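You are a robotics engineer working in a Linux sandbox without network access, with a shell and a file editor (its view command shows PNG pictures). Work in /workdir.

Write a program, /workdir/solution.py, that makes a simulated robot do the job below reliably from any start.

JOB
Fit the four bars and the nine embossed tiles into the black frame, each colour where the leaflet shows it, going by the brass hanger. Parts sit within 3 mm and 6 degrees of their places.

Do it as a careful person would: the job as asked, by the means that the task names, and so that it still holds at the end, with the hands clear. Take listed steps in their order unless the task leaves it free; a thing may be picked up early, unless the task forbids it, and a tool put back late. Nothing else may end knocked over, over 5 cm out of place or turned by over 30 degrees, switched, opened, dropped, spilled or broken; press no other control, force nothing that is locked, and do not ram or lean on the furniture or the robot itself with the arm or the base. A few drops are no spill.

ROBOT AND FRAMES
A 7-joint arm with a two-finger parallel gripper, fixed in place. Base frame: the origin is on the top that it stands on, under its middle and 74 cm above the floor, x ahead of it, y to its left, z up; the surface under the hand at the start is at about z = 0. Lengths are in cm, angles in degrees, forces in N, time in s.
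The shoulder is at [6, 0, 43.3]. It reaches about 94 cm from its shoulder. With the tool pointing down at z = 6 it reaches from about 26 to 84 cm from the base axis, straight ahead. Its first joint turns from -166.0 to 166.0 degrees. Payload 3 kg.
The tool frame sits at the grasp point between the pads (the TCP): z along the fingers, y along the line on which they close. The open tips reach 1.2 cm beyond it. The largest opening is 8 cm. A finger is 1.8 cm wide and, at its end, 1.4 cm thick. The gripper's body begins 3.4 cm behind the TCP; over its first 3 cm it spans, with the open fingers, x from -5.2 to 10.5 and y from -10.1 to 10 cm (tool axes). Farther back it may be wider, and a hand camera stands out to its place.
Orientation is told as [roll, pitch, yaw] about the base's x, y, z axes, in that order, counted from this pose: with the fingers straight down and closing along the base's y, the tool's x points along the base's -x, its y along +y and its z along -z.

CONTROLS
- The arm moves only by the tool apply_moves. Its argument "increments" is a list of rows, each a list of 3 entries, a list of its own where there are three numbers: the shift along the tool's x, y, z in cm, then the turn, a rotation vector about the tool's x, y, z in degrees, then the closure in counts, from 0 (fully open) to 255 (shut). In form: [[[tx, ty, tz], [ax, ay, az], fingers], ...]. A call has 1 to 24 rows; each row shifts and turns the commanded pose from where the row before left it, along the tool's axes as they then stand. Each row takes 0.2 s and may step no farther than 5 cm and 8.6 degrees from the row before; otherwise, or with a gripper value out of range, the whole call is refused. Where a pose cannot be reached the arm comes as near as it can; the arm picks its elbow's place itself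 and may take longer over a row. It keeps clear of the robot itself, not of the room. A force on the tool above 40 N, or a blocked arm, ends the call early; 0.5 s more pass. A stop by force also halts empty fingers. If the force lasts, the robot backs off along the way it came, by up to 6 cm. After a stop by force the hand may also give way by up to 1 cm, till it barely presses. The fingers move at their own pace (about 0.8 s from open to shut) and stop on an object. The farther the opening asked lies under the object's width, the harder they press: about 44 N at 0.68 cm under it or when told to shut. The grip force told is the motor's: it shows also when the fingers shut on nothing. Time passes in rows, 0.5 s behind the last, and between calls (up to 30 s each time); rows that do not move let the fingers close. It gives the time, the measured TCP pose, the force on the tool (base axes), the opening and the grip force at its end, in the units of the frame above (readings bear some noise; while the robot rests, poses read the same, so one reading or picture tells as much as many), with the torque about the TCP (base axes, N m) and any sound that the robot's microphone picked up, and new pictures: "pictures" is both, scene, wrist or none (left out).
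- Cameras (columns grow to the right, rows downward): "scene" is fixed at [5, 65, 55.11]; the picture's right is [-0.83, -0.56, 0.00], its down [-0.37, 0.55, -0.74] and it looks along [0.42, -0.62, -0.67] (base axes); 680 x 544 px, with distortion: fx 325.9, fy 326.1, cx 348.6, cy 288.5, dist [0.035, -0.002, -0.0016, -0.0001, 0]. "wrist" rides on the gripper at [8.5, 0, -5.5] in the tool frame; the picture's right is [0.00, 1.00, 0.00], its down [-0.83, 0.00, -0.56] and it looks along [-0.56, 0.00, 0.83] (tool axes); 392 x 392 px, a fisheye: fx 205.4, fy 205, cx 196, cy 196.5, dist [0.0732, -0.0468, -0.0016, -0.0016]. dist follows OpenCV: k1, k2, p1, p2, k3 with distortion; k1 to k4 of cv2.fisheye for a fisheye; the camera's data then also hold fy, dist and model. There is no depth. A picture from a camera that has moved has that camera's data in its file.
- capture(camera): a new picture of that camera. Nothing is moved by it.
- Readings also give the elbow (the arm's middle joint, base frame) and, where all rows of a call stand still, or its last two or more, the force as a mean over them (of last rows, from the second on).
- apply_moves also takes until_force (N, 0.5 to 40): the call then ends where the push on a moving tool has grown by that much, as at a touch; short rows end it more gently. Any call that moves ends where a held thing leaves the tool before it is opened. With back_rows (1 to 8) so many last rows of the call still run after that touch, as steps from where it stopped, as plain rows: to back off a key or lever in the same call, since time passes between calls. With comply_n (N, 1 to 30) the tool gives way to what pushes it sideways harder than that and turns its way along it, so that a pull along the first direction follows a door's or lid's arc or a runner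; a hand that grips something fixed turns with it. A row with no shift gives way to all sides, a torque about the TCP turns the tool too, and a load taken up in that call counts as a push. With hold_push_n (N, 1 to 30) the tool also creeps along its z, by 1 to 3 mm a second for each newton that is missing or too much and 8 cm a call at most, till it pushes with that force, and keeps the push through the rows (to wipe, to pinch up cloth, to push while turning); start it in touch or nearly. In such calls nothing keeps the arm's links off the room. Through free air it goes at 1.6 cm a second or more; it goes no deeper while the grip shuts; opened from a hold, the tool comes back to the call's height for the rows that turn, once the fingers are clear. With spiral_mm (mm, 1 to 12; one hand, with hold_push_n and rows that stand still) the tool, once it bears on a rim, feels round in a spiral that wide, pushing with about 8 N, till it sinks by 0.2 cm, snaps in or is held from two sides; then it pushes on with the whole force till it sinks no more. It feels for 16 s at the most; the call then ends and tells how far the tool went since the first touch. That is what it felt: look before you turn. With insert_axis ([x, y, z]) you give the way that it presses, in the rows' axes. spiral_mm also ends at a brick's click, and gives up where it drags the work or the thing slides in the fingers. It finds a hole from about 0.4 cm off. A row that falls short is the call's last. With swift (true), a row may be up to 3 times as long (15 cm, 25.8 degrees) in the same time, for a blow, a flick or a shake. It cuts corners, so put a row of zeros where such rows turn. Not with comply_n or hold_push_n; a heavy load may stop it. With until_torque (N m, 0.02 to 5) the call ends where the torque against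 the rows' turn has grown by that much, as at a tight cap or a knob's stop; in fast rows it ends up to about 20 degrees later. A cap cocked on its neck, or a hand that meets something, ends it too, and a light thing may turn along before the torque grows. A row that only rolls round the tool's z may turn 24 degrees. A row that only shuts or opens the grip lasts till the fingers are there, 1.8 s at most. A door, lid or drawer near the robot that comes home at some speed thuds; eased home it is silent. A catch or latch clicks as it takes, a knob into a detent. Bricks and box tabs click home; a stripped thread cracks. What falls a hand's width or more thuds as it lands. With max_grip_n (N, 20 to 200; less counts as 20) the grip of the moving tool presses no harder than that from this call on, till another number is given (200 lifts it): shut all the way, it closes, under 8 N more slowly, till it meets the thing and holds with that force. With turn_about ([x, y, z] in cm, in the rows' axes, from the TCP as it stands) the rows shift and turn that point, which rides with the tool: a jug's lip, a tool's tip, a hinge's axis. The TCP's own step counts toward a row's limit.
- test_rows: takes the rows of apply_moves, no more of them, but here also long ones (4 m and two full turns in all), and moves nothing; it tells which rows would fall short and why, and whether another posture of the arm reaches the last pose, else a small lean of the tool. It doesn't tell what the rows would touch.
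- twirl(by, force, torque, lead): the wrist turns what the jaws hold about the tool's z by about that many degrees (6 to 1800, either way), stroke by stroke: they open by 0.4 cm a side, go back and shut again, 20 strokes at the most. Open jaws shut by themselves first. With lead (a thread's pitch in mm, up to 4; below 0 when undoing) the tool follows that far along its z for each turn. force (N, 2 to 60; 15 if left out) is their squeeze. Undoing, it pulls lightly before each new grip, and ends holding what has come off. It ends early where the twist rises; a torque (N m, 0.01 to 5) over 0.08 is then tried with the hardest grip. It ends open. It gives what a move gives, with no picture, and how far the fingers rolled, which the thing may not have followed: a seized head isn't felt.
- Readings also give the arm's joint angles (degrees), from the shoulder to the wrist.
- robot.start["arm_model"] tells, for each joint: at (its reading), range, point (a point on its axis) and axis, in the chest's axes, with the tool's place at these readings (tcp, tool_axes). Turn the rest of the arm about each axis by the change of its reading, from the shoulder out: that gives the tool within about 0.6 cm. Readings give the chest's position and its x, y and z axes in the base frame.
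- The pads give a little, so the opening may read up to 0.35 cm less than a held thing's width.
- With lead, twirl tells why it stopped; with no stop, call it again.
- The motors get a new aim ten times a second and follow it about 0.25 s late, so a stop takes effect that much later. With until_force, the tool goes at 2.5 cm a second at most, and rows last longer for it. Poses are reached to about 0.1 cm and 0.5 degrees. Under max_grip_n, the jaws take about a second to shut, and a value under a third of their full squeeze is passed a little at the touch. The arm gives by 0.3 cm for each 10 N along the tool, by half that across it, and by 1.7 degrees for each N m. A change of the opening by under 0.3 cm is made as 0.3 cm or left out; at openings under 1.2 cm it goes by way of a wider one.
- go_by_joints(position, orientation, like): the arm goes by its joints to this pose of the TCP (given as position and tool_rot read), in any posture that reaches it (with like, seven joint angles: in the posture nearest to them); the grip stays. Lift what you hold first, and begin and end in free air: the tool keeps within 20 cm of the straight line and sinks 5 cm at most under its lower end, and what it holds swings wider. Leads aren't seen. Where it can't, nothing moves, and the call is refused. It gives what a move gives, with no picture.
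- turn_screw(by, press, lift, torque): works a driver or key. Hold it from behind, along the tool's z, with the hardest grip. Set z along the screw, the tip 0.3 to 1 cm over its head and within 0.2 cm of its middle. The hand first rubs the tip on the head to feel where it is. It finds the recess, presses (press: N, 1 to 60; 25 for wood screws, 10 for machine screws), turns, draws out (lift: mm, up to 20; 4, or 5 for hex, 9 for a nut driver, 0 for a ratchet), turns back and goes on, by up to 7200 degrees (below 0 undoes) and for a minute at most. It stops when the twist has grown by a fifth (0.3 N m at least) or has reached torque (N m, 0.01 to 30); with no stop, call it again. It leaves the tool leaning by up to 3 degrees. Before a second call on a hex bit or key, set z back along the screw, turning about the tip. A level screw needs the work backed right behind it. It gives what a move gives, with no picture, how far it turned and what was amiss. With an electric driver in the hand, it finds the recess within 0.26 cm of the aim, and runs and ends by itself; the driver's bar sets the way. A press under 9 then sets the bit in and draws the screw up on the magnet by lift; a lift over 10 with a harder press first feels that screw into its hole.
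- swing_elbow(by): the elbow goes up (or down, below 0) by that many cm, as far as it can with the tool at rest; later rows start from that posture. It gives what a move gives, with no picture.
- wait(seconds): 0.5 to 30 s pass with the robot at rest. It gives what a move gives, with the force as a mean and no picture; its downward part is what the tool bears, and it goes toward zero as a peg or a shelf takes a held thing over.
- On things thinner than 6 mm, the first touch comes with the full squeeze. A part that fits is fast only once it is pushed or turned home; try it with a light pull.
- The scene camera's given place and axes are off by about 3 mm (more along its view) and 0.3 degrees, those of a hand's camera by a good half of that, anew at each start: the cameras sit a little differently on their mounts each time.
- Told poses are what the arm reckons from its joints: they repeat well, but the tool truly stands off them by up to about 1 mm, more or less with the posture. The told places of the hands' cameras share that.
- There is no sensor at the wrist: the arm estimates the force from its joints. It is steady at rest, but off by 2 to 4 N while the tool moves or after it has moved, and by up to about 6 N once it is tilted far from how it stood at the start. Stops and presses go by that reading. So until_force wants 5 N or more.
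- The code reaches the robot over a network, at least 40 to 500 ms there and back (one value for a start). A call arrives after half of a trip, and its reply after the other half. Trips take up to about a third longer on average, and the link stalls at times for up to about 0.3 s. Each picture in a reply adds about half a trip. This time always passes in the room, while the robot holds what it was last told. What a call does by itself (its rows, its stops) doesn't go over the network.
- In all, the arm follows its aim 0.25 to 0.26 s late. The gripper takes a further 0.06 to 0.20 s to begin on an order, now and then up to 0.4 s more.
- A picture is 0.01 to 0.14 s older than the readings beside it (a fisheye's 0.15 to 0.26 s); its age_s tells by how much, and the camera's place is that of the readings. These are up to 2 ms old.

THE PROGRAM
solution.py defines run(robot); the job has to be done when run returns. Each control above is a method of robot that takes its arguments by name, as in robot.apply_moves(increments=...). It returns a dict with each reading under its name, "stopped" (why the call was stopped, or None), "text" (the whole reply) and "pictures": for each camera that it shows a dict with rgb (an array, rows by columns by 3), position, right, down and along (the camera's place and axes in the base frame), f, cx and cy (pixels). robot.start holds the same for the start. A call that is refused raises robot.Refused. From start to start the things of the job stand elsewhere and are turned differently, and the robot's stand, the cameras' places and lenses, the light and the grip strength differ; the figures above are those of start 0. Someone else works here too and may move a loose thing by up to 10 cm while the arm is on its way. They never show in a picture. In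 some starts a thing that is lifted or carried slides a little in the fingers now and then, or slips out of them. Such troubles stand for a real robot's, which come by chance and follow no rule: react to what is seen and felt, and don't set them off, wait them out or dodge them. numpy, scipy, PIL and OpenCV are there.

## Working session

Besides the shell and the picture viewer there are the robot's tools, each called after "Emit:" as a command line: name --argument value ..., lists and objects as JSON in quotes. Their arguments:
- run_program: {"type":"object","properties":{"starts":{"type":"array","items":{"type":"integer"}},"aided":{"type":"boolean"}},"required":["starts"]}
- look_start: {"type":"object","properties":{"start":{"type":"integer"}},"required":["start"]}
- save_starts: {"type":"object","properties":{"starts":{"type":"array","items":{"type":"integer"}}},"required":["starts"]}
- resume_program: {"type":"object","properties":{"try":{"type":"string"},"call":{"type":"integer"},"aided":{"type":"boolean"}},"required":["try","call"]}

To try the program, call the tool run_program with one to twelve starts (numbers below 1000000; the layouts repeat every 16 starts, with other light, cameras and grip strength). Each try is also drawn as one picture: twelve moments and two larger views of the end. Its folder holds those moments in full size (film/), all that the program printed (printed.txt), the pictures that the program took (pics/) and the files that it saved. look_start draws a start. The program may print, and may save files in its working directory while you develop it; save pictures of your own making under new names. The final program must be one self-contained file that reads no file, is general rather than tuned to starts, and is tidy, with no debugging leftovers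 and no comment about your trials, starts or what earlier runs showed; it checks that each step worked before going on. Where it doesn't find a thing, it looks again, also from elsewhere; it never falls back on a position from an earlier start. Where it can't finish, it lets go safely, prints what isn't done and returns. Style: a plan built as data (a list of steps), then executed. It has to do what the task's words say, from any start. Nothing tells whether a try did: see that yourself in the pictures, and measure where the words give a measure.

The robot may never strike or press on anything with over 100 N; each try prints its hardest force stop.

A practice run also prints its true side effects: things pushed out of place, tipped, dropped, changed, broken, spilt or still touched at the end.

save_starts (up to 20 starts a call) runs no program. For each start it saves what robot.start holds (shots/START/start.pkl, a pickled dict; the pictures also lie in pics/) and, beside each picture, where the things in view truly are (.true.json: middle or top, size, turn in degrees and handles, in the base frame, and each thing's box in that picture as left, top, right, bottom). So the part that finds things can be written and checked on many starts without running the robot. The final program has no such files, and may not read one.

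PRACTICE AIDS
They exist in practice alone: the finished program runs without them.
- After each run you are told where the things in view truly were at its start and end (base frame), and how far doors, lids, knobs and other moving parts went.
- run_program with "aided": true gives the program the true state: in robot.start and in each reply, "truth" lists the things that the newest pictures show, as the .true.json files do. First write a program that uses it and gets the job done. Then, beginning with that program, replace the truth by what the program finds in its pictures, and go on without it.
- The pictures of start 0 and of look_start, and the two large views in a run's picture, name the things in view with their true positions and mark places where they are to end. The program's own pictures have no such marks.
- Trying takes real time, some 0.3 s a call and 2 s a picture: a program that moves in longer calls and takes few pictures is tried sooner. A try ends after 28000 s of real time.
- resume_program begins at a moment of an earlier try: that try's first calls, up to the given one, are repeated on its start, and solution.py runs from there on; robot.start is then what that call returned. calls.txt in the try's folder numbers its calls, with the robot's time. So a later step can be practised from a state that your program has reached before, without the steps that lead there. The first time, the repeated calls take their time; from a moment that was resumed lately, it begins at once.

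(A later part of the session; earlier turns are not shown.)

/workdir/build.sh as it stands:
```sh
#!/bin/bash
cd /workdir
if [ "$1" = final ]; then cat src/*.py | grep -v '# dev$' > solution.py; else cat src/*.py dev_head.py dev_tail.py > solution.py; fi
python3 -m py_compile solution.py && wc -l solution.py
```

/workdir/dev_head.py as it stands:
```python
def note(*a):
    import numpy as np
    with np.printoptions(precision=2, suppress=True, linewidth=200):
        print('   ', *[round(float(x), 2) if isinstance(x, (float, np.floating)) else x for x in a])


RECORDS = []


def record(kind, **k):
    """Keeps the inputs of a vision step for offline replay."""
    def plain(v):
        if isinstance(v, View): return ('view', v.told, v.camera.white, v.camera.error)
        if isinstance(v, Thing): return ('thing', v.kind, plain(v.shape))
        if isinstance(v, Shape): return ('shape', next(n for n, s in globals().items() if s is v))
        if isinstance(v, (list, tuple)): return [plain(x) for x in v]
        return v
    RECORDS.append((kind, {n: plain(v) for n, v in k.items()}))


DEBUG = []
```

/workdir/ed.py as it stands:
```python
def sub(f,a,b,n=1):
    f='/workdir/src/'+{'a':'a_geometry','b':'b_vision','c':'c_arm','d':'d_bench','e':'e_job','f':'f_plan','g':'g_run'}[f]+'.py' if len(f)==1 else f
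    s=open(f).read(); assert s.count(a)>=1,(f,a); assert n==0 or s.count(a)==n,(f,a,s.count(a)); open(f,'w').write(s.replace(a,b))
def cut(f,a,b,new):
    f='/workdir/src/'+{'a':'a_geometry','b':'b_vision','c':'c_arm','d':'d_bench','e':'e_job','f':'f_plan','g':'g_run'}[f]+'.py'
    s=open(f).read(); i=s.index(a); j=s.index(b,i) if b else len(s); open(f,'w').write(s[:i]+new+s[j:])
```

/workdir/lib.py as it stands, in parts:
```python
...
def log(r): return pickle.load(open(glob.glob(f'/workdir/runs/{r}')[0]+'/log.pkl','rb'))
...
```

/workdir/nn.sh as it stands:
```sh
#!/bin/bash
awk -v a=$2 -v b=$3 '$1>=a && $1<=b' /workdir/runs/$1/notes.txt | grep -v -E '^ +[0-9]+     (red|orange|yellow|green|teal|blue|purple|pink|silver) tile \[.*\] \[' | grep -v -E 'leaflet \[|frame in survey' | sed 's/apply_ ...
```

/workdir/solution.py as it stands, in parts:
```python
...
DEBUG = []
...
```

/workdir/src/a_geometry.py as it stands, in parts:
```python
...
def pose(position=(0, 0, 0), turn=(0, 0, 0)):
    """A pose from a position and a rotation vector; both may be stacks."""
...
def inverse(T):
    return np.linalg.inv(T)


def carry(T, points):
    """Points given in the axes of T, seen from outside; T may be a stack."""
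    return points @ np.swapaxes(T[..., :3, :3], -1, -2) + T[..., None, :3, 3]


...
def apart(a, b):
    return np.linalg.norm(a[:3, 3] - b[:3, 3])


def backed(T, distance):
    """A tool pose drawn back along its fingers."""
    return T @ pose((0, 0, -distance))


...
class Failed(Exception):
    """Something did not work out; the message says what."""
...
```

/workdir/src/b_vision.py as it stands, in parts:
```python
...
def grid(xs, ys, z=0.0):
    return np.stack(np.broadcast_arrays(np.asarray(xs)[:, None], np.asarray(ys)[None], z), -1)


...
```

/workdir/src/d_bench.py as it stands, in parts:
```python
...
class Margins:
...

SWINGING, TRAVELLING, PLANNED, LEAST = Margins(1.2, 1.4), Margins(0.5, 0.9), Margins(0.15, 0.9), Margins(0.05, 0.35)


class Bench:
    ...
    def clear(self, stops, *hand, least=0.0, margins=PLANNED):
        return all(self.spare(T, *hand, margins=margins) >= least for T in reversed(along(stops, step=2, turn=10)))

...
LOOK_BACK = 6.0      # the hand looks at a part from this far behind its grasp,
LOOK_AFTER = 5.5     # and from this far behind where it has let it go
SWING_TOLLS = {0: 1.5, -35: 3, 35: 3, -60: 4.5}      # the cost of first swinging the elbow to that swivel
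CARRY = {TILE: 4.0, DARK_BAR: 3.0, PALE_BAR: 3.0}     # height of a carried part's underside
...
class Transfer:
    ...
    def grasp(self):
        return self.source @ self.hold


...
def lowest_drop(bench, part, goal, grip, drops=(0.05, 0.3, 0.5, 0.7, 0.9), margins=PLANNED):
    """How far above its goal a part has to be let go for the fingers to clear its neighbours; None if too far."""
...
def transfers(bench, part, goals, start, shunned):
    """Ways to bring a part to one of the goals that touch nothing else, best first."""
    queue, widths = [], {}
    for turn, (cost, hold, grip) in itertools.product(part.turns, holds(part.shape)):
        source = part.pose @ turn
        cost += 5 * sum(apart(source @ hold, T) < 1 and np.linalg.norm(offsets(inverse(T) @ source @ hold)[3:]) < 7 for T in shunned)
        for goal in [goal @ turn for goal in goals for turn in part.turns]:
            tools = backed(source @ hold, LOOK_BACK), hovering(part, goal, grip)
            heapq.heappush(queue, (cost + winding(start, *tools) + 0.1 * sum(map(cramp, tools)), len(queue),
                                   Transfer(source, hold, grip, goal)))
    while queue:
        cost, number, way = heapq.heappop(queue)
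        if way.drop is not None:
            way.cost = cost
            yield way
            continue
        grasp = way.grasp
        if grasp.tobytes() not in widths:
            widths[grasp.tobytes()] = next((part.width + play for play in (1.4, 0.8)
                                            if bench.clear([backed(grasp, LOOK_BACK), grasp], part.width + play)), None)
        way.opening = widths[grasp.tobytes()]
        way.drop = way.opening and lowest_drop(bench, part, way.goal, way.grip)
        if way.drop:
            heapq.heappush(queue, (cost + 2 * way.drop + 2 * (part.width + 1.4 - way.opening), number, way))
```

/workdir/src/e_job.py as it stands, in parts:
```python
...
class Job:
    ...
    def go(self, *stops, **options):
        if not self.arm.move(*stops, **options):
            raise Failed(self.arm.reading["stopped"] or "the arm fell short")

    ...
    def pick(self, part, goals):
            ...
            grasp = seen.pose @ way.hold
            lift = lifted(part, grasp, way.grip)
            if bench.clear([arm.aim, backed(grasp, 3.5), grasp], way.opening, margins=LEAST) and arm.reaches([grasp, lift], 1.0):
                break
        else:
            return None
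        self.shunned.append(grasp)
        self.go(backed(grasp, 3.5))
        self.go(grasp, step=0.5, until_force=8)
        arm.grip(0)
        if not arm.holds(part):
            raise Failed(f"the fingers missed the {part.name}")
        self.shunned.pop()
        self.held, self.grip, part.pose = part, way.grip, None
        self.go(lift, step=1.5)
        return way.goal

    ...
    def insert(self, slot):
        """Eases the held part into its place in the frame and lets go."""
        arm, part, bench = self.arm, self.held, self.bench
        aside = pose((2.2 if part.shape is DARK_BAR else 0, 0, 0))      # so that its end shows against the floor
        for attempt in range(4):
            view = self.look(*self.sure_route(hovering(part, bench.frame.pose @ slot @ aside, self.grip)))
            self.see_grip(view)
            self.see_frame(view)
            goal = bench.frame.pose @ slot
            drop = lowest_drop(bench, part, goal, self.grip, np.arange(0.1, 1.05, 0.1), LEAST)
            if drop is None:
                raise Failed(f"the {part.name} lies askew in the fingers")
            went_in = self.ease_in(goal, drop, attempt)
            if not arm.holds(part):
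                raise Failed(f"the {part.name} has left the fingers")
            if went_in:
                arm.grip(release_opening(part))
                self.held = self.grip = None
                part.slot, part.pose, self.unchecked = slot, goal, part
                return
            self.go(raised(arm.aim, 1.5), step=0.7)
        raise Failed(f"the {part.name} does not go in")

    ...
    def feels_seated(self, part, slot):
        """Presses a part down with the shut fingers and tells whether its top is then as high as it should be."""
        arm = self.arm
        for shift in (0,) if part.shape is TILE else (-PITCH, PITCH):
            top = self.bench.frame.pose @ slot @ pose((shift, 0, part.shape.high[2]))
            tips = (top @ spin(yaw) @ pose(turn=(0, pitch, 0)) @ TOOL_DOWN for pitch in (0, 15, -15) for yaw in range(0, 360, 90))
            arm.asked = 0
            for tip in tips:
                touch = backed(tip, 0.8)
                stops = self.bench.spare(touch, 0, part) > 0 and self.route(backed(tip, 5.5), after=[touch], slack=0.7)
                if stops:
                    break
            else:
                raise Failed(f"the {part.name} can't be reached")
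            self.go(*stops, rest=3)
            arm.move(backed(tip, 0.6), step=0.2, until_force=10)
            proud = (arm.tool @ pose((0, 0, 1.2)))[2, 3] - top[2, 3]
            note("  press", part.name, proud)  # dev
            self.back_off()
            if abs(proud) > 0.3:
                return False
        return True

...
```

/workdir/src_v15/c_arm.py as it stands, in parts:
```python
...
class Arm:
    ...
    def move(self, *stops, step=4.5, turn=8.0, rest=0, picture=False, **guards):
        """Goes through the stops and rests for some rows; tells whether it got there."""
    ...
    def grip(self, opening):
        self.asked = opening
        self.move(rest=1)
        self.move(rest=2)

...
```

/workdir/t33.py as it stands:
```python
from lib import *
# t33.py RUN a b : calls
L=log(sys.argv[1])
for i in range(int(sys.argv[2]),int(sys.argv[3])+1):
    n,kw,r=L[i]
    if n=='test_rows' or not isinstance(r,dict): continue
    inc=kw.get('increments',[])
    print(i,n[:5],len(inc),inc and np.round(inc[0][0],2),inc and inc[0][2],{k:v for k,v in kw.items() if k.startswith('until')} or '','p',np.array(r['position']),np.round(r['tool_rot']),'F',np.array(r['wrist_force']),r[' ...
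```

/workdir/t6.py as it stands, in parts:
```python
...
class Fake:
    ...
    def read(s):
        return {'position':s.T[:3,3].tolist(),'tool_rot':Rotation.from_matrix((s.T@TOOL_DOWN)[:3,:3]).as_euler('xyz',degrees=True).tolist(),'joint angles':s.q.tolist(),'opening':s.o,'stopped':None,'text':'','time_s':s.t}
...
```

```bash
cd /workdir && for s in 32 34 36 39 40 43 45 46; do echo == $s; grep -E 'Trouble|press|##|CRASH|staging' runs/018_start$s/notes.txt | grep -v "test_rows" | cut -c1-150 | sed 's/  */ /g' | head -14; done
```

```text
== 32
 58 ## 58 apply_moves stopped in row 6: the force on the tool changed by as much as was asked; the commanded pose now lies on the row's line, a
 61 ## 61 apply_moves stopped in row 1: the force on the tool changed by as much as was asked; the commanded pose now lies on the row's line, a
 72 ## 72 apply_moves stopped in row 6: the force on the tool changed by as much as was asked; the commanded pose now lies on the row's line, a
 75 ## 75 apply_moves stopped in row 2: the force on the tool changed by as much as was asked; the commanded pose now lies on the row's line, a
 86 ## 86 apply_moves stopped in row 5: the force on the tool changed by as much as was asked; the commanded pose now lies on the row's line, a
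 89 ## 89 apply_moves stopped in row 1: the force on the tool changed by as much as was asked; the commanded pose now lies on the row's line, a
 147 ## 147 apply_moves stopped in row 5: the force on the tool changed by as much as was asked; the commanded pose now lies on the row's line, 
 240 ## 240 apply_moves stopped in row 3: the force on the tool changed by as much as was asked; the commanded pose now lies on the row's line, 
 339 Trouble at 'fit the teal tile': the teal tile can't be reached
 354 ## 354 apply_moves stopped in row 23: the force on the tool changed by as much as was asked; the commanded pose now lies on the row's line,
 354 press teal tile 0.24
== 34
 92 Trouble at 'fit the second pale bar': the fingers missed the pale bar
 167 ## 167 apply_moves stopped in row 6: the force on the tool changed by as much as was asked; the commanded pose now lies on the row's line, 
 317 ## 317 apply_moves stopped in row 3: the held thing left the tool; the commanded pose is now the measured one
 317 Trouble at 'fit the orange tile': stopped in row 3: the held thing left the tool; the commanded pose is now the measured one
 360 ## 360 apply_moves stopped in row 24: the force on the tool changed by as much as was asked; the commanded pose now lies on the row's line,
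 360 press purple tile 0.04
== 36
 68 ## 68 apply_moves stopped in row 7: the force on the tool changed by as much as was asked; the commanded pose now lies on the row's line, a
 68 Trouble at 'fit the first pale bar': stopped in row 7: the force on the tool changed by as much as was asked; the commanded pose now lies on the 
 120 ## 120 apply_moves stopped in row 6: the force on the tool changed by as much as was asked; the commanded pose now lies on the row's line, 
 310 ## 310 apply_moves stopped in row 2: the force on the tool changed by as much as was asked; the commanded pose now lies on the row's line, 
 313 ## 313 apply_moves stopped in row 2: the force on the tool changed by as much as was asked; the commanded pose now lies on the row's line, 
 324 ## 324 apply_moves stopped in row 2: the force on the tool changed by as much as was asked; the commanded pose now lies on the row's line, 
 327 ## 327 apply_moves stopped in row 5: the force on the tool changed by as much as was asked; the commanded pose now lies on the row's line, 
 351 ## 351 apply_moves stopped in row 1: the force on the tool passed its limit at 40 N (the readings are from after the stop); the commanded p
 363 ## 363 apply_moves stopped in row 24: the force on the tool changed by as much as was asked; the commanded pose now lies on the row's line,
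 363 press yellow tile 0.03
 367 ## 367 apply_moves stopped in row 23: the force on the tool changed by as much as was asked; the commanded pose now lies on the row's line,
 367 press teal tile 0.27
== 39
 37 ## 37 apply_moves stopped in row 6: the force on the tool changed by as much as was asked; the commanded pose now lies on the row's line, a
 40 ## 40 apply_moves stopped in row 3: the force on the tool changed by as much as was asked; the commanded pose now lies on the row's line, a
 79 ## 79 apply_moves stopped in row 24: the force on the tool changed by as much as was asked; the commanded pose now lies on the row's line, 
 79 press dark bar 0.02
 83 ## 83 apply_moves stopped in row 23: the force on the tool changed by as much as was asked; the commanded pose now lies on the row's line, 
 83 press dark bar 0.04
 341 ## 341 apply_moves stopped in row 23: the force on the tool changed by as much as was asked; the commanded pose now lies on the row's line,
 341 press purple tile -0.0
== 40
 82 ## 82 apply_moves stopped in row 5: the force on the tool changed by as much as was asked; the commanded pose now lies on the row's line, a
 107 ## 107 apply_moves stopped in row 4: the force on the tool changed by as much as was asked; the commanded pose now lies on the row's line, 
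 138 ## 138 apply_moves stopped in row 24: the force on the tool changed by as much as was asked; the commanded pose now lies on the row's line,
 138 press red tile -0.01
 299 ## 299 apply_moves stopped in row 24: the force on the tool changed by as much as was asked; the commanded pose now lies on the row's line,
 299 press teal tile -0.01
== 43
 83 ## 83 apply_moves stopped in row 5: the force on the tool changed by as much as was asked; the commanded pose now lies on the row's line, a
 98 Trouble at 'fit the second pale bar': the fingers missed the pale bar
 129 ## 129 apply_moves stopped in row 5: the force on the tool changed by as much as was asked; the commanded pose now lies on the row's line, 
 234 ## 234 apply_moves stopped in row 6: the force on the tool changed by as much as was asked; the commanded pose now lies on the row's line, 
 234 Trouble at 'fit the pink tile': stopped in row 6: the force on the tool changed by as much as was asked; the commanded pose now lies on the row's
 254 ## 254 apply_moves stopped in row 7: the force on the tool changed by as much as was asked; the commanded pose now lies on the row's line, 
 254 Trouble at 'fit the pink tile': stopped in row 7: the force on the tool changed by as much as was asked; the commanded pose now lies on the row's
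 343 ## 343 apply_moves stopped in row 24: the force on the tool changed by as much as was asked; the commanded pose now lies on the row's line,
 343 press purple tile 0.03
 369 ## 369 apply_moves stopped in row 23: the force on the tool changed by as much as was asked; the commanded pose now lies on the row's line,
 369 press teal tile 0.25
 395 ## 395 apply_moves stopped in row 1: the force on the tool passed its limit at 40 N (the readings are from after the stop); the commanded p
 406 ## 406 apply_moves stopped in row 23: the force on the tool changed by as much as was asked; the commanded pose now lies on the row's line,
 406 press purple tile 0.04
== 45
 80 ## 80 apply_moves stopped in row 6: the force on the tool changed by as much as was asked; the commanded pose now lies on the row's line, a
 94 Trouble at 'fit the second pale bar': the fingers missed the pale bar
 151 ## 151 apply_moves stopped in row 6: the force on the tool changed by as much as was asked; the commanded pose now lies on the row's line, 
 225 staging pink tile
 225 staging teal tile
 238 ## 238 apply_moves stopped in row 12: the force on the tool changed by as much as was asked; the commanded pose now lies on the row's line,
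 341 ## 341 apply_moves stopped in row 3: the force on the tool changed by as much as was asked; the commanded pose now lies on the row's line, 
 376 ## 376 apply_moves stopped in row 22: the force on the tool changed by as much as was asked; the commanded pose now lies on the row's line,
 376 press orange tile 0.28
 387 ## 387 apply_moves stopped in row 24: the force on the tool changed by as much as was asked; the commanded pose now lies on the row's line,
 387 press green tile 0.28
== 46
 83 ## 83 apply_moves stopped in row 4: the force on the tool changed by as much as was asked; the commanded pose now lies on the row's line, a
 180 ## 180 apply_moves stopped in row 4: the force on the tool changed by as much as was asked; the commanded pose now lies on the row's line, 
 211 ## 211 apply_moves stopped in row 4: the force on the tool changed by as much as was asked; the commanded pose now lies on the row's line, 
 214 ## 214 apply_moves stopped in row 3: the force on the tool changed by as much as was asked; the commanded pose now lies on the row's line, 
 225 ## 225 apply_moves stopped in row 4: the force on the tool changed by as much as was asked; the commanded pose now lies on the row's line, 
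 234 ## 234 apply_moves stopped in row 24: the force on the tool changed by as much as was asked; the commanded pose now lies on the row's line,
 234 press green tile -0.02
 235 staging pink tile
 235 staging teal tile
 253 ## 253 apply_moves stopped in row 12: the force on the tool changed by as much as was asked; the commanded pose now lies on the row's line,
 256 staging pink tile
 256 Trouble at 'fit the pink tile': there is no way to take the pink tile
 341 ## 341 apply_moves stopped in row 24: the force on the tool changed by as much as was asked; the commanded pose now lies on the row's line,
 341 press purple tile -0.0
```

```bash
cd /workdir && export OMP_NUM_THREADS=1; python3 t33.py 018_start36 345 354; ./nn.sh 018_start36 340 356; echo; python3 t33.py 018_start43 389 398; ./nn.sh 018_start43 385 400; echo; python3 t33.py 018_start36 64 70; echo; python3 t33.py 018_start43 231 236;  python3 t33.py 018_start43 251 256
```

```text
345 apply 4 [-0.01 -0.01  0.13] 255 {'until_force': 12} p [25.59 18.13  4.49] [   4.    5. -170.] F [-0.5 -2.6  0.6] 3.93 [  60.   38.   -9.  167.    2.  -25. -139.] 
346 apply 3 [-0.11 -0.   -0.01] 255 {'until_force': 12} p [25.29 18.07  4.48] [   4.    5. -170.] F [ 0.  -0.3 -0.7] 3.93 [  60.   38.   -9.  167.    2.  -26. -139.] 
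347 apply 2 [ 0.09 -0.    0.09] 255 {'until_force': 12} p [25.45 18.12  4.3 ] [   4.    0. -170.] F [-0.3 -1.2  0.5] 3.93 [  54.   36.   -8.  166.   -3.  -19. -140.] 
348 apply 3 [ 0.   -0.11 -0.01] 255 {'until_force': 12} p [25.44 18.43  4.26] [   4.    0. -170.] F [ 1.2 -4.1  0.4] 3.93 [  54.   36.   -7.  166.   -3.  -19. -139.] 
349 apply 2 [-0.    0.07  0.13] 255 {'until_force': 12} p [25.44 18.31  4.09] [  -1.   -0. -170.] F [ 1.1 -2.1  1.1] 3.93 [  46.   38.   -5.  166.   -9.  -24. -140.] 
350 apply 1 [0. 0. 0.] 255 {'until_force': 5} p [25.43 18.3   4.05] [  -1.   -0. -170.] F [ 0.9 -2.   1. ] 3.93 [  46.   38.   -5.  166.   -9.  -24. -140.] 
351 apply 1 [-0. -0.  0.] 105  p [25.43 18.3   4.06] [  -1.   -0. -170.] F [ 1.  -1.4  1.1] 4.73 [  46.   38.   -5.  166.   -9.  -24. -140.] stopped in row 1: 
352 apply 2 [ 0. -0.  0.] 105  p [25.43 18.3   4.06] [  -1.   -0. -170.] F [ 1.2 -1.2  0.9] 4.73 [  46.   38.   -5.  166.   -9.  -24. -140.] 
353 apply 5 [ 0.    0.   -2.75] 105  p [25.46 18.24  9.59] [  -1.   -0. -170.] F [-0.9 -2.3 -0.9] 4.73 [  45.   22.   -5.  172.  -11.  -15. -140.] 
 342 grip [-0.03 -0.02 0.11 0.5 0.07 -0.2 ] [0.69 0.61 0.52]
 342 frame [ 0.07 -0.01 -0.04 -0.03 0.06 -0.12] 0.91
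 350 in (1, -1) 0.9 -0.02 [ 0.9 -2. 1. ]
 351 ## 351 apply_moves stopped in row 1: the force on the tool passed its limit at 40 N (the readings are from after the stop); t
 353 frame [-0.03 0.12 0.01 -0.12 -0.02 0.02] 0.94
 353 seat orange tile [ 0.02 -0.09 0.06 0.39 0.85 0.58] 0.79 0.1
 353 home or caught 0.57 0.25
 356 frame [-0.04 -0. -0. 0.07 -0.04 -0.02] 0.96

389 apply 4 [-0.01 -0.01  0.13] 255 {'until_force': 12} p [28.42 13.76  4.76] [5. 4. 1.] F [-0.6  0.1  0.7] 3.94 [ 21.  36.  -0. 166. -19. -21.  37.] 
390 apply 3 [0.11 0.   0.01] 255 {'until_force': 12} p [28.15 13.83  4.77] [5. 4. 2.] F [-0.2  0.3 -1.4] 3.94 [ 22.  36.  -0. 167. -18. -21.  37.] 
391 apply 2 [-0.12 -0.    0.08] 255 {'until_force': 12} p [28.26 13.83  4.6 ] [5. 9. 1.] F [ 0.3 -1.   0.7] 3.94 [ 14.  35.   4. 164. -23. -12.  38.] 
392 apply 3 [ 0.   -0.11 -0.01] 255 {'until_force': 12} p [28.35 13.55  4.57] [5. 9. 2.] F [-1.8  2.2 -0.1] 3.94 [ 13.  35.   4. 164. -23. -13.  38.] 
393 apply 3 [-0.01  0.05  0.09] 255 {'until_force': 12} p [28.28 13.72  4.31] [-0.  9.  0.] F [-0.8  1.2  0. ] 3.94 [ 22.  34.   1. 164. -18.  -9.  40.] 
394 apply 2 [-0.02  0.    0.1 ] 255 {'until_force': 5} p [28.31 13.7   4.11] [-0. 10.  0.] F [-0.7  0.3  0.6] 3.94 [ 22.  34.   1. 163. -18.  -9.  40.] 
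395 apply 1 [-0.  0.  0.] 105  p [28.29 13.7   4.18] [ 0. 10.  0.] F [-2.9 -1.   0.6] 4.32 [ 22.  34.   1. 164. -19. -10.  40.] stopped in row 1: 
396 apply 2 [-0. -0.  0.] 105  p [28.27 13.69  4.14] [-0. 10.  0.] F [-3.3  0.   1.3] 4.72 [ 22.  34.   1. 164. -19.  -9.  40.] 
397 apply 5 [ 0.    0.   -2.75] 105  p [29.24 13.73  9.53] [-0. 10.  0.] F [ 0.3 -0.4  0.9] 4.72 [ 10.  20.  10. 168. -20.   1.  40.] 
 386 grip [-0.03 -0.07 -0.04 0.01 0.56 0.2 ] [0.7 0.59 0.52]
 386 frame [ 0.07 -0. -0.01 0.05 0.04 -0.04] 0.89
 394 in (-1, -1) 0.7 -0.07 [-0.7 0.3 0.6]
 395 ## 395 apply_moves stopped in row 1: the force on the tool passed its limit at 40 N (the readings are from after the stop); t
 397 frame [-0.29 -0.48 0. -0.06 -0.03 0.95] 0.89
 397 seat orange tile [-0.01 0. 0.01 -1.98 0.62 -1.94] 0.59 0.1
 397 home or caught 0.44 0.36
 399 frame [ 0.04 -0.03 -0.01 0.01 0.06 0.02] 0.96

65 apply 9 [-3.11 -2.28 -0.08] 172  p [38.86 40.05  8.3 ] [-15.  -0.  80.] F [-0.6 -1.8 -0.2] 2.62 [ 77.  39. -22. 133.  -2.   5. -17.] 
67 apply 1 [-0.04 -0.06  2.53] 172  p [39.54 39.93  5.84] [-15.  -0.  80.] F [-0.1 -2.   0.1] 2.62 [ 75.  44. -20. 130.  -2.   3. -17.] 
68 apply 7 [0.  0.  0.5] 172 {'until_force': 8} p [40.39 39.83  2.69] [-15.  -0.  80.] F [-0.2 -2.   1.9] 2.62 [ 72.  49. -19. 127.  -2.   1. -17.] stopped in row 7: 
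69 apply 3 [-0.    0.   -1.77] 172  p [39.01 39.98  7.79] [-15.  -0.  80.] F [ 2.1 -2.4 -1.9] 2.62 [ 77.  40. -22. 132.  -2.   4. -17.] 

231 apply 9 [-1.83  4.05  0.31] 83  p [24.66 -4.59  8.49] [ -0. -26. 179.] F [-2.1  1.5  2.5] 5.35 [ -38.   22.   15.  167.  -43.   22. -158.] 
233 apply 1 [-0.21  0.07  2.6 ] 83  p [23.39 -4.61  6.25] [ -0. -26. 179.] F [0.1 0.9 1.8] 5.35 [ -32.   28.    6.  166.  -50.   17. -152.] 
234 apply 8 [ 0.   -0.    0.44] 83 {'until_force': 8} p [22.45 -4.64  4.48] [  0. -26. 179.] F [-0.7  1.1  2.1] 5.35 [ -27.   33.    0.  164.  -56.   13. -147.] stopped in row 6: 
235 apply 2 [-0.    0.   -1.76] 83  p [24.   -4.63  7.66] [ -0. -26. 179.] F [-1.5 -0.3  0.2] 5.35 [ -35.   24.   11.  167.  -46.   20. -156.] 
251 apply 11 [1.22 1.63 0.04] 83  p [23.83 -4.51  8.42] [  0. -31. 178.] F [-1.2 -0.4 -0.4] 5.35 [ -74.   34.   43.  162.  -62.   43. -144.] 
253 apply 1 [0.18 0.1  2.39] 83  p [22.74 -4.62  6.3 ] [  0. -31. 178.] F [-1.2 -0.6  1.5] 5.35 [ -71.   38.   36.  161.  -69.   41. -140.] 
254 apply 8 [-0.   -0.    0.44] 83 {'until_force': 8} p [21.6  -4.66  4.47] [  0. -31. 178.] F [-0.8  1.8  2.8] 5.35 [ -68.   42.   31.  160.  -75.   40. -136.] stopped in row 7: 
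255 apply 2 [ 0.   -0.   -1.77] 83  p [23.44 -4.66  7.49] [  0. -31. 178.] F [-0.7  0.4 -0.4] 5.35 [ -72.   35.   39.  162.  -65.   41. -143.] 
256 go_by 0 [] []  p [38.08 -4.65 19.03] [ -0.   0. 178.] F [-1.1  0.3  0.4] 5.35 [ -17.   -3.    9.  169.    3.   13. -188.] 
```

```bash
cd /workdir && export OMP_NUM_THREADS=1; cat lib.py | head -60; ./nn.sh 018_start43 226 235;  ./nn.sh 018_start43 246 255; cat > t35.py <<'E'
from lib import *
L=log(sys.argv[1]); c=int(sys.argv[2])
r=L[c][2]; p=np.array(r['position']); print(p, r['tool_rot'], r['opening'])
for step in (-1,1):
    i=c
    while not (isinstance(L[i][2],dict) and L[i][2].get('pictures')): i+=step
    print('truth',i)
    for t in L[i][2]['truth']:
        if 'centre' in t and np.linalg.norm(np.array(t['centre'])[:2]-p[:2])<10: print('   ',t['name'],t['centre'],t['yaw'],t['tilt'])
E
python3 t35.py 018_start43 234;python3 t35.py 018_start43 254
```

```text
import pickle, glob, sys, time
import numpy as np
exec(open('/workdir/dev_head.py').read()); exec(''.join(open(f).read() for f in sorted(glob.glob('/workdir/src/*.py'))))
np.set_printoptions(precision=2, suppress=True, linewidth=200)
def log(r): return pickle.load(open(glob.glob(f'/workdir/runs/{r}')[0]+'/log.pkl','rb'))
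def toolof(r):
    T = pose(r["position"]); T[:3, :3] = Rotation.from_euler("xyz", r["tool_rot"], degrees=True).as_matrix(); return T @ TOOL_DOWN
def viewof(cam, r): return View(cam, r['pictures']['wrist'], toolof(r), r['opening'])
def tile_images(ims, cols, out):
    ims=list(ims)
    while len(ims)%cols: ims.append(ims[0]*0)
    cv2.imwrite(out, np.vstack([np.hstack(ims[i:i+cols]) for i in range(0,len(ims),cols)]))
def u8(a):
    a=(np.clip(a,0,1)*255).astype(np.uint8)
    return np.dstack([a]*3) if a.ndim==2 else a[:,:,::-1].copy()
def draw(view, solids, scale=2, crop=None):
    im=cv2.resize(u8(view.raw),None,fx=scale,fy=scale,interpolation=cv2.INTER_CUBIC)
    for k,(sh,T) in enumerate(solids):
        n,f,a,st=edge_marks(sh,T,view,[s for j,s in enumerate(solids) if j!=k],1.5)
        for p in view.project(carry(T,n)):
            x,y=((p+.5)*scale).astype(int)
            im[max(y-1,0):y+1,max(x-1,0):x+1]=(0,255,0)
    if crop is not None:
        x0,y0,w,h=[int(c*scale) for c in crop]; im=im[y0:y0+h,x0:x0+w]
    return im[::-1,::-1]
def truths(L, calls):
    T=[]
    for i in calls:
        for t in L[i][2].get('truth',[]):
            if t not in T: T.append(t)
    return T
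import json
COL=dict(zip(itertools.product((1,0,-1),repeat=2),'red blue yellow green silver pink purple orange teal'.split()))
def true_bench(s):
    TR=[]
    for f in glob.glob(f'/workdir/shots/{s}/pics/*scene*.true.json'):
        j=json.load(open(f)); TR+= j if isinstance(j,list) else j.get('things',j.get('truth'))
    b=Bench()
    for t in TR:
        n=t['name']; c=np.array(t['centre'])
        if n=='tile frame': T=pose(c*(1,1,0),(0,0,t['yaw']+90)); b.frame.pose=T@pose((-.65,0,0))
        elif 'leaflet' in n: b.leaflet.pose=pose(c*(1,1,0),(0,0,t['yaw']+90))@pose((-9.65,0,.55),(0,29.4,0))
        elif 'board' not in n:
            p=next((p for p in b.parts if p.pose is None and n.startswith(p.kind)),None)
            if p: p.pose=pose(c,(0,0,t['yaw']))
    return b
import re
def setup(run):
    L=log(run); txt=open(glob.glob(f'/workdir/runs/{run}')[0]+'/notes.txt').read()
    m=re.search(r'frame \d \[(.*?)\] \S+ \[(.*?)\]',txt); f=np.array(m[1].split(),float)
    cam=Camera(); pics=[i for i,(n,kw,r) in enumerate(L) if i and isinstance(r,dict) and r.get('pictures')]
    vs=[viewof(cam,L[i][2]) for i in pics[:4]]; cam.balance(vs); cam.error=np.array(m[2].split(),float)
    return L,cam,pose(f[:3],f[3:]),pics
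def tpose(t): return pose(t['centre'],(0,0,t['yaw']))
def cases(run,kind):
    L=log(run); pics=[(i,np.array(r['pictures']['wrist']['position']),np.array(r['pictures']['wrist']['along'])) for i,(n,kw,r) in enumerate(L) if i and isinstance(r,dict) and r.get('pictures')]
    at=[0]
    def back(v):
        if isinstance(v,tuple) and v[0]=='view':
            m=[i for i,p,a in pics if abs(p-v[1][:3,3]).max()<1e-6]; i=min(m,key=lambda i:abs(i-at[0])); at[0]=i
 228 frame [-0.01 -0.16 0.02 0.05 -0.01 0.07] 0.94
 228 seat green tile [ 0.07 0.07 -0.01 0.64 -0.71 0.59] 0.82 0.04
 228 home or caught 0.61 0.22
 230 pink tile [ -0.53 0. 1.3 0. -26. 0. ] 5.4 0.5 485.5
 231 seen [ 0.23 0.07 -0. -0. 0. 0.15] 0.0 0.72 [ -38. 22. 15. 167. -43. 22. -158.]
 234 ## 234 touch 6
 234 Trouble at 'fit the pink tile': stopped in row 6: the force on the tool changed by as much as was asked; the commanded pose n
 248 pink tile [ 0.18 0. 1.32 0. -31. 0. ] 5.4 0.5 523.5
 251 seen [-0.21 0.11 -0. 0. -0. 0.28] 0.0 0.82 [ -74. 34. 43. 162. -62. 43. -144.]
 254 ## 254 touch 7
 254 Trouble at 'fit the pink tile': stopped in row 7: the force on the tool changed by as much as was asked; the commanded pose n
[22.45 -4.64  4.48] [0.0, -26.1, 178.6] 5.35
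truth 231
    teal embossed tile [23.8, -10.5, 1.9] 97.0 0
    pink embossed tile [21.3, -4.4, 1.9] -92.0 0
truth 239
    teal embossed tile [23.7, -10.4, 1.9] 97.0 0
    pink embossed tile [21.3, -4.4, 1.9] -92.0 0
[21.6  -4.66  4.47] [0.4, -31.2, 177.8] 5.35
truth 251
    teal embossed tile [23.7, -10.4, 1.9] 97.0 0
    pink embossed tile [21.3, -4.4, 1.9] -92.0 0
truth 259
    teal embossed tile [23.7, -10.4, 1.9] 97.0 0
    pink embossed tile [21.3, -4.4, 1.9] -92.0 0
```

```bash
cd /workdir && cat runs/01[2-8]_start*/notes.txt | grep -E '^ *[0-9]+ +in (\(|None)' | sed -E 's/.*in (\([^)]*\)|None) ([0-9.]+) .*/\2/' | sort | uniq -c
```

```text
     15 0.05
    198 0.1
      1 0.2
     17 0.3
     70 0.4
      9 0.45
     75 0.5
     12 0.55
     26 0.6
      4 0.65
     10 0.7
      1 0.75
     27 0.8
      3 0.85
     37 0.9
      4 0.95
      4 1.0
```

```bash
cd /workdir && cp -r src src_v18 && python3 - <<'E'
from ed import *
sub('e','''            drop = lowest_drop(bench, part, goal, self.grip, np.arange(0.1, 1.05, 0.1), LEAST)
''','''            drop = (lowest_drop(bench, part, goal, self.grip, np.arange(0.1, 1.05, 0.1), RELEASING)
                    or lowest_drop(bench, part, goal, self.grip, [1.0], LEAST))
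''')
sub('d','''SWINGING, TRAVELLING, PLANNED, LEAST = Margins(1.2, 1.4), Margins(0.5, 0.9), Margins(0.15, 0.9), Margins(0.05, 0.35)
''','''SWINGING = Margins(1.2, 1.4)
TRAVELLING = Margins(0.5, 0.9)
PLANNED = Margins(0.15, 0.9)
RELEASING = Margins(0.15, 0.35)
LEAST = Margins(0.05, 0.35)
''')
sub('d','''            widths[grasp.tobytes()] = next((part.width + play for play in (1.4, 0.8)
                                            if bench.clear([backed(grasp, LOOK_BACK), grasp], part.width + play)), None)
''','''            widths[grasp.tobytes()] = next((part.width + play for play, needed in PLAYS
                                            if bench.clear([backed(grasp, LOOK_BACK), grasp], part.width + needed)), None)
''')
sub('d','''SWING_TOLLS =''','''PLAYS = [(1.4, 2.1), (1.0, 1.4), (0.8, 0.8)]     # how much wider than a part the fingers open, and the room this asks for
SWING_TOLLS =''')
sub('e','''        self.go(grasp, step=0.5, until_force=8)
        arm.grip(0)
''','''        if not arm.move(grasp, step=0.5, until_force=8) and apart(arm.tool, grasp) > 0.35:
            raise Failed(f"the fingers met something on their way to the {part.name}")
        arm.grip(0)
''')
sub('e','''        self.held, self.grip, part.pose = part, way.grip, None
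''','''        self.held, self.grip, part.pose = part, inverse(arm.aim) @ grasp @ way.grip, None
''')
sub('e','''            proud = (arm.tool @ pose((0, 0, 1.2)))[2, 3] - top[2, 3]
''','''            proud = carry(arm.tool, grid([-0.95, 0.95], [0], 1.2))[..., 2].min() - top[2, 3]
''')
E
cat t6.py | head -50
```

```text
from lib import *
import os
ENDS={0:-41,1:-36,2:-26.5,3:-36,4:-40.5,5:-26,9:-26,13:-46,8:-25}
class Fake:
    Refused=KeyError
    def __init__(s,st): s.start=st; s.L=Linkage(st); s.q=np.array(st['joint angles']); s.T=toolof(st); s.o=8; s.t=0; s.Q=[]
    def read(s):
        return {'position':s.T[:3,3].tolist(),'tool_rot':Rotation.from_matrix((s.T@TOOL_DOWN)[:3,:3]).as_euler('xyz',degrees=True).tolist(),'joint angles':s.q.tolist(),'opening':s.o,'stopped':None,'text':'','time_s':s.t}
    def test_rows(s,**k): return {'text':''}
    def apply_moves(s,increments,**k):
        for sh,tu,c in increments:
            s.T=s.T@pose(sh,tu); s.q=next(s.L.follow(s.q[None],[s.T]))[0]; s.o=8*(1-c/255); s.Q.append(s.q)
        return s.read()
    def go_by_joints(s,position,orientation,like):
        s.sw+=1; s.q=np.array(like); s.T=s.L.lay_out(s.q[None])[0][0]; return s.read()
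note=lambda *a:None
import lib; lib.note=note
if os.environ.get('J5'): Linkage.END_MARGINS[4]=164-int(os.environ['J5'])
for s in map(int,sys.argv[1:]):
    st=pickle.load(open(f'shots/{s}/start.pkl','rb')); R=Fake(st); j=Job(R); b=true_bench(s); j.bench=b; j.arm.room=b.room
    r=ENDS.get(s,b.frame.pose[1,3]-58); b.ends=(r,r+120); out=[]; t0=time.time(); nu=0
    j.go(tool_pose((35,12,25),0,12)); j.go(tool_pose((36,20,17)))
    plan=building_plan(COL,True)
    for rnd in range(1):
      for stp in plan:
        kind,slot=stp.details
        if any(p.slot is slot for p in b.parts): continue
        p=next((p for p in b.parts if p.kind==kind and p.slot is None and p.pose is not None),None)
        if p is None: out.append(kind[:3]+' ?'); continue
        if os.environ.get('STOP')==kind: exec(open('t6dbg.py').read()); break
        R.sw=0; w,ap=j.choose(p,[b.frame.pose@slot])
        if w is None:
            spots=[pose((x,y,1.1)) for x in (32,34,36,30,28) for y in np.arange(-20,50,2) if b.gap(grid(x+np.arange(-3,4),y+np.arange(-3,4),1.6).reshape(-1,3))>1.4]; spots=sorted(spots,key=lambda T:apart(T,p.pose)+3*abs(T[0,3]-32))[:9:4]
            w,ap=j.choose(p,spots)
            out.append(f'{kind[:3]} NONE {p.pose[:2,3]} '+(f'staged {offsets(w.hold@TOOL_DOWN)}' if w else f'NOT STAGED {len(spots)} ways {sum(1 for _ in transfers(b,p,spots,j.arm.aim,[]))}'))
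            p.slot=slot; b.put_frame(b.frame.pose); continue
        nu+=R.sw
        if R.sw>1 or R.sw and abs(R.q[2])>5: out.append(f'U{R.sw}:{R.q[2]:.0f}')
        o=offsets(w.hold@TOOL_DOWN); tip=(w.hold@pose((0,0,1.2)))[:3,3]; R.Q=[]
        g=w.source@w.hold; j.arm.asked=w.opening; j.go(*ap,g,lifted(p,g,w.grip)); j.held,j.grip,p.pose=p,w.grip,None
        rel=raised(w.goal,w.drop)@inverse(w.grip)
        j.go(*j.sure_route(hovering(p,w.goal,w.grip)),rel,backed(rel,LOOK_AFTER)); j.held=j.grip=None; Q=np.array(R.Q)
        if abs(o[3:]).max()>1 or abs(tip[0])>.1 or w.opening<p.width+1 or abs(Q[:,4]).max()>60:
            out.append(f"{kind[:3]} "+' '.join(t for t,c in ((f'r{o[3]:.0f}',abs(o[3])>1),(f'p{o[4]:.0f}',abs(o[4])>1),(f'x{tip[0]:.1f}',abs(tip[0])>.1),('narrow',w.opening<p.width+1),(f'd{w.drop}',w.drop>.6),(f'j5 {abs(Q[:,4]).max():.0f}',abs(Q[:,4]).max()>60)) if c))
        p.slot=slot; b.put_frame(b.frame.pose)
    print(s,f'{time.time()-t0:.0f}s u{nu}',' | '.join(out),flush=True)
```

```bash
cd /workdir && export OMP_NUM_THREADS=1; ls shots; (timeout 560 python3 t6.py 0 1 2 3 4 5 6 7 > o1.txt 2>&1 & timeout 560 python3 t6.py 8 9 10 11 12 13 14 15 > o2.txt 2>&1; wait); cat o1.txt o2.txt | cut -c1-260
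```

```text
0
1
10
11
12
13
14
15
2
3
4
5
6
7
8
9
0 15s u3 blu p10 j5 65 | gre p26 | pin p-26 | tea p36 j5 74 | U1:8 | ora p10 d0.9
1 22s u1 dar j5 65 | pal p19 x5.4 | yel p10 | blu p19 j5 63 | gre p42 x0.8 | pin p36 | pur p19 j5 67 | tea NONE [19.  -0.6] staged [ -0.62   0.     1.32   0.   -31.     0.  ]
2 19s u1 yel p19 | gre p-26 | pin p-19 | sil d0.9 j5 75 | pur p-19 | tea p-26 d0.9
3 14s u4 dar j5 60 | blu p10 | gre p19 | pin p-26 j5 80 | pur p-10 | tea p-26 d0.9
4 14s u2 blu p10 | gre p26 | pin p-31 | pur p-19 | tea p42 j5 65
5 28s u4 yel p-10 | gre p-31 | pin p-19 | pur p-10 | tea p-26 d0.9
6 59s u2 pal p-10 | yel p-19 x-1.2 j5 74 | gre NONE [19.8  1.1] staged [ 1.6   0.    1.33  0.   42.    0.  ] | pin p26 | pur p10 | tea p31
7 22s u4 dar x5.4 | yel p10 | gre p-26 | pin p-10 | pur p19 j5 77 | tea p26
8 15s u0 gre p42 | pin p26 | pur p10 | tea p36
9 15s u1 yel p10 | gre p31 | pin p-19 j5 80 | tea p36
10 28s u6 dar j5 76 | yel p10 x0.8 | blu p19 narrow | gre p26 | pin p-26 | pur p19 | tea p-26 d0.9
11 19s u4 blu p10 x-0.8 | U1:9 | gre p-10 | pin p-26 narrow | tea p26 j5 72
12 18s u3 red j5 62 | yel j5 62 | blu p10 | gre p31 | pin p-26 j5 82 | pur p19 | tea p42 x0.8 | ora d0.9 j5 72
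13 59s u5 pal p10 | blu p10 | U1:7 | gre p-10 d0.9 | pin NONE [22.6 -8.2] NOT STAGED 3 ways 0 | sil p-10 d0.9 | U1:-42 | pur p10 x0.8 d0.9 j5 63 | tea p26 j5 70 | U1:-17 | ora p10 d0.9
14 17s u8 dar j5 61 | U2:-3 | dar p10 | yel p19 j5 68 | blu p10 | gre p42 x0.8 | U3:1 | pin p-31 | pur p-19 | tea NONE [17.3 -0.4] staged [ -1.42   0.     1.32   0.   -31.     0.  ]
15 17s u2 blu p19 | gre p26 | pin p-31 j5 77 | pur p-10 | tea p42 j5 63 | ora d0.9 j5 61
```

```bash
cd /workdir && ./build.sh final && (python3 -m pyflakes solution.py 2>&1 || true) | head; python3 - <<'E'
import ast,re,collections
s=open('/workdir/solution.py').read(); t=ast.parse(s)
names=set()
for n in ast.walk(t):
    if isinstance(n,(ast.FunctionDef,ast.ClassDef)): names.add(n.name)
    elif isinstance(n,ast.Name) and isinstance(n.ctx,ast.Store): names.add(n.id)
    elif isinstance(n,ast.Attribute) and isinstance(n.ctx,ast.Store): names.add(n.attr)
    elif isinstance(n,ast.alias): names.add((n.asname or n.name).split('.')[0])
    elif isinstance(n,ast.arg): names.add(n.arg)
print([n for n in names if len(re.findall(r'\b'+n+r'\b',s))<2])
print([ (i+1,len(l)) for i,l in enumerate(s.split('\n')) if len(l)>125])
print(re.findall(r'note\(|record\(|DEBUG|# dev',s))
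E
grep -n "# dev" src/*.py | wc -l; python3 --version
```

```text
1591 solution.py
python3.13: No module named pyflakes
[]
[(322, 126), (524, 126), (527, 127), (537, 126), (673, 126), (1059, 133), (1342, 129), (1426, 126), (1446, 130), (1589, 126)]
[]
29
Python 3.13.15
```

```bash
cd /workdir && awk 'length>120 {print FILENAME":"FNR": "$0}' src/*.py | grep -v '# dev$'
```

```text
src/b_vision.py:93:         free = np.isinf(self.cast(hand, pixels)[0]) & (np.linalg.norm((pixels - self.middle) / self.focal, axis=-1) < 1.03)
src/b_vision.py:110:                 like = above(-saturation, -0.14, 0.04) * above(value, 0.33, 0.08) * (0.4 + 0.6 * above(grain, 0.025, 0.012))
src/b_vision.py:122:                     like = (0.3 + 0.7 * like) * above(-value, -0.6, 0.1) * (0.3 + 0.7 * above(-np.abs(wrap(hue - 2)), -25, 5))
src/b_vision.py:131: LOOSE_SPREAD = {TILE: (0.5, 0.5, 0.4, 7, 7, 12), DARK_BAR: (1, 0.4, 0.3, 0.01, 4, 3), PALE_BAR: (1, 0.4, 0.3, 0.01, 4, 3)}
src/b_vision.py:220:         numbers = numbers[in_front & (face[:, 0] == face[:, 1]) & (face[:, 1] != face[:, 2]) & (face[:, 2] == face[:, 3])]
src/b_vision.py:259:                 others = [(shape, T), *solids, *((other.shape, T @ other.slot) for other in riders if other is not part)]
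src/b_vision.py:315:         return min([other.distance(carry(inverse(at) @ T, shape.points)).min() for other, at in solids if apart(at, T) < 21],
src/b_vision.py:324:     rests = [(levelled(rough), ground, FLAT_SPREAD, favour) for ground, favour in (grounds | dict.fromkeys(tops, 1.1)).items()
src/b_vision.py:327:         leans = [(T, tilt(T) > 8)] + [(levelled(T) @ turn @ pose(turn=(0, 12, 0)), 0.85 * (wood > 0.5)) for turn in part.turns]
src/b_vision.py:335:             found = start if shape is TILE else search(part, views, start, np.multiply(leeway, 0.6), (0.4, 0.25, 0.15), 200)
src/b_vision.py:338:     return best_of(Sighting(seen.pose, seen.grade * np.interp(gap(seen.pose), (-0.5, -0.25), (0.4, 1))) for seen in sightings)
src/b_vision.py:403:     wall, paper = [sample(view.likeness("black"), view.project(carry(drawings, scale * line))).mean(1) for line in sides]
src/c_arm.py:55:         self.tool = pose(model["tcp"] + chest, Rotation.from_matrix(np.transpose(model["tool_axes"])).as_rotvec(degrees=True))
src/c_arm.py:71:         return tools, np.concatenate([np.radians(np.cross(axes, tools[:, None, :3, 3] - points)), axes], -1).swapaxes(1, 2)
src/d_bench.py:131: PLAYS = [(1.4, 2.1), (1.0, 1.4), (0.8, 0.8)]     # how much wider than a part the fingers open, and the room this asks for
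src/d_bench.py:219:     return [goal @ pose(pivot + (x * ahead, y * aside, RIM - FLOOR - depth), (-y * roll * rolled, x * pitch * pitched, 0))
src/d_bench.py:228:         cost += 5 * sum(apart(source @ hold, T) < 1 and np.linalg.norm(offsets(inverse(T) @ source @ hold)[3:]) < 7 for T in shunned)
src/d_bench.py:242:                                             if bench.clear([backed(grasp, LOOK_BACK), grasp], part.width + needed)), None)
src/e_job.py:30:         """Stops that lead to the goal, clear of everything and within reach along with those before and after; or None."""
src/e_job.py:33:         return next((stops for stops in itertools.islice(routes, 5) if arm.reaches([*before, *stops, *after], slack)), None)
src/e_job.py:161:                        if bench.vacant(part, raised(guess, 1.05 * (part.shape is TILE))))      # it may lie on fitted tiles
src/e_job.py:221:         caught = best_of(sight(part, [view], guess, guess, np.multiply(SEATED_SPREAD, (1.5, 1.5, 0.2, 0.7, 0.7, 1)), solids)
src/e_job.py:244:         streams = itertools.tee(itertools.islice(transfers(self.bench, part, goals, arm.aim, self.shunned), 240), len(tolls))
src/e_job.py:282:             if bench.clear([arm.aim, backed(grasp, 3.5), grasp], way.opening, margins=LEAST) and arm.reaches([grasp, lift], 1.0):
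src/e_job.py:338:             if self.bench.clear([arm.aim, *stops], part.width, part, least=-0.05, margins=LEAST) and arm.reaches(stops, 1.2):
src/e_job.py:371:         arm.move(raised(arm.aim, floor - carry(arm.aim @ self.grip, part.shape.corners)[:, 2].min()), step=0.3, until_force=5)
src/e_job.py:391:             tips = (top @ spin(yaw) @ pose(turn=(0, pitch, 0)) @ TOOL_DOWN for pitch in (0, 15, -15) for yaw in range(0, 360, 90))
src/e_job.py:432:         if (off < (0.5, 0.5, 0.5, 12, 12, 7)).all() and self.feels_seated(part, slot):      # it has fallen into its place
src/g_run.py:42:         print("Not done:", ", ".join([step.name for step in undone]) or "-", "| not in the frame:", ", ".join(missing) or "-")
```

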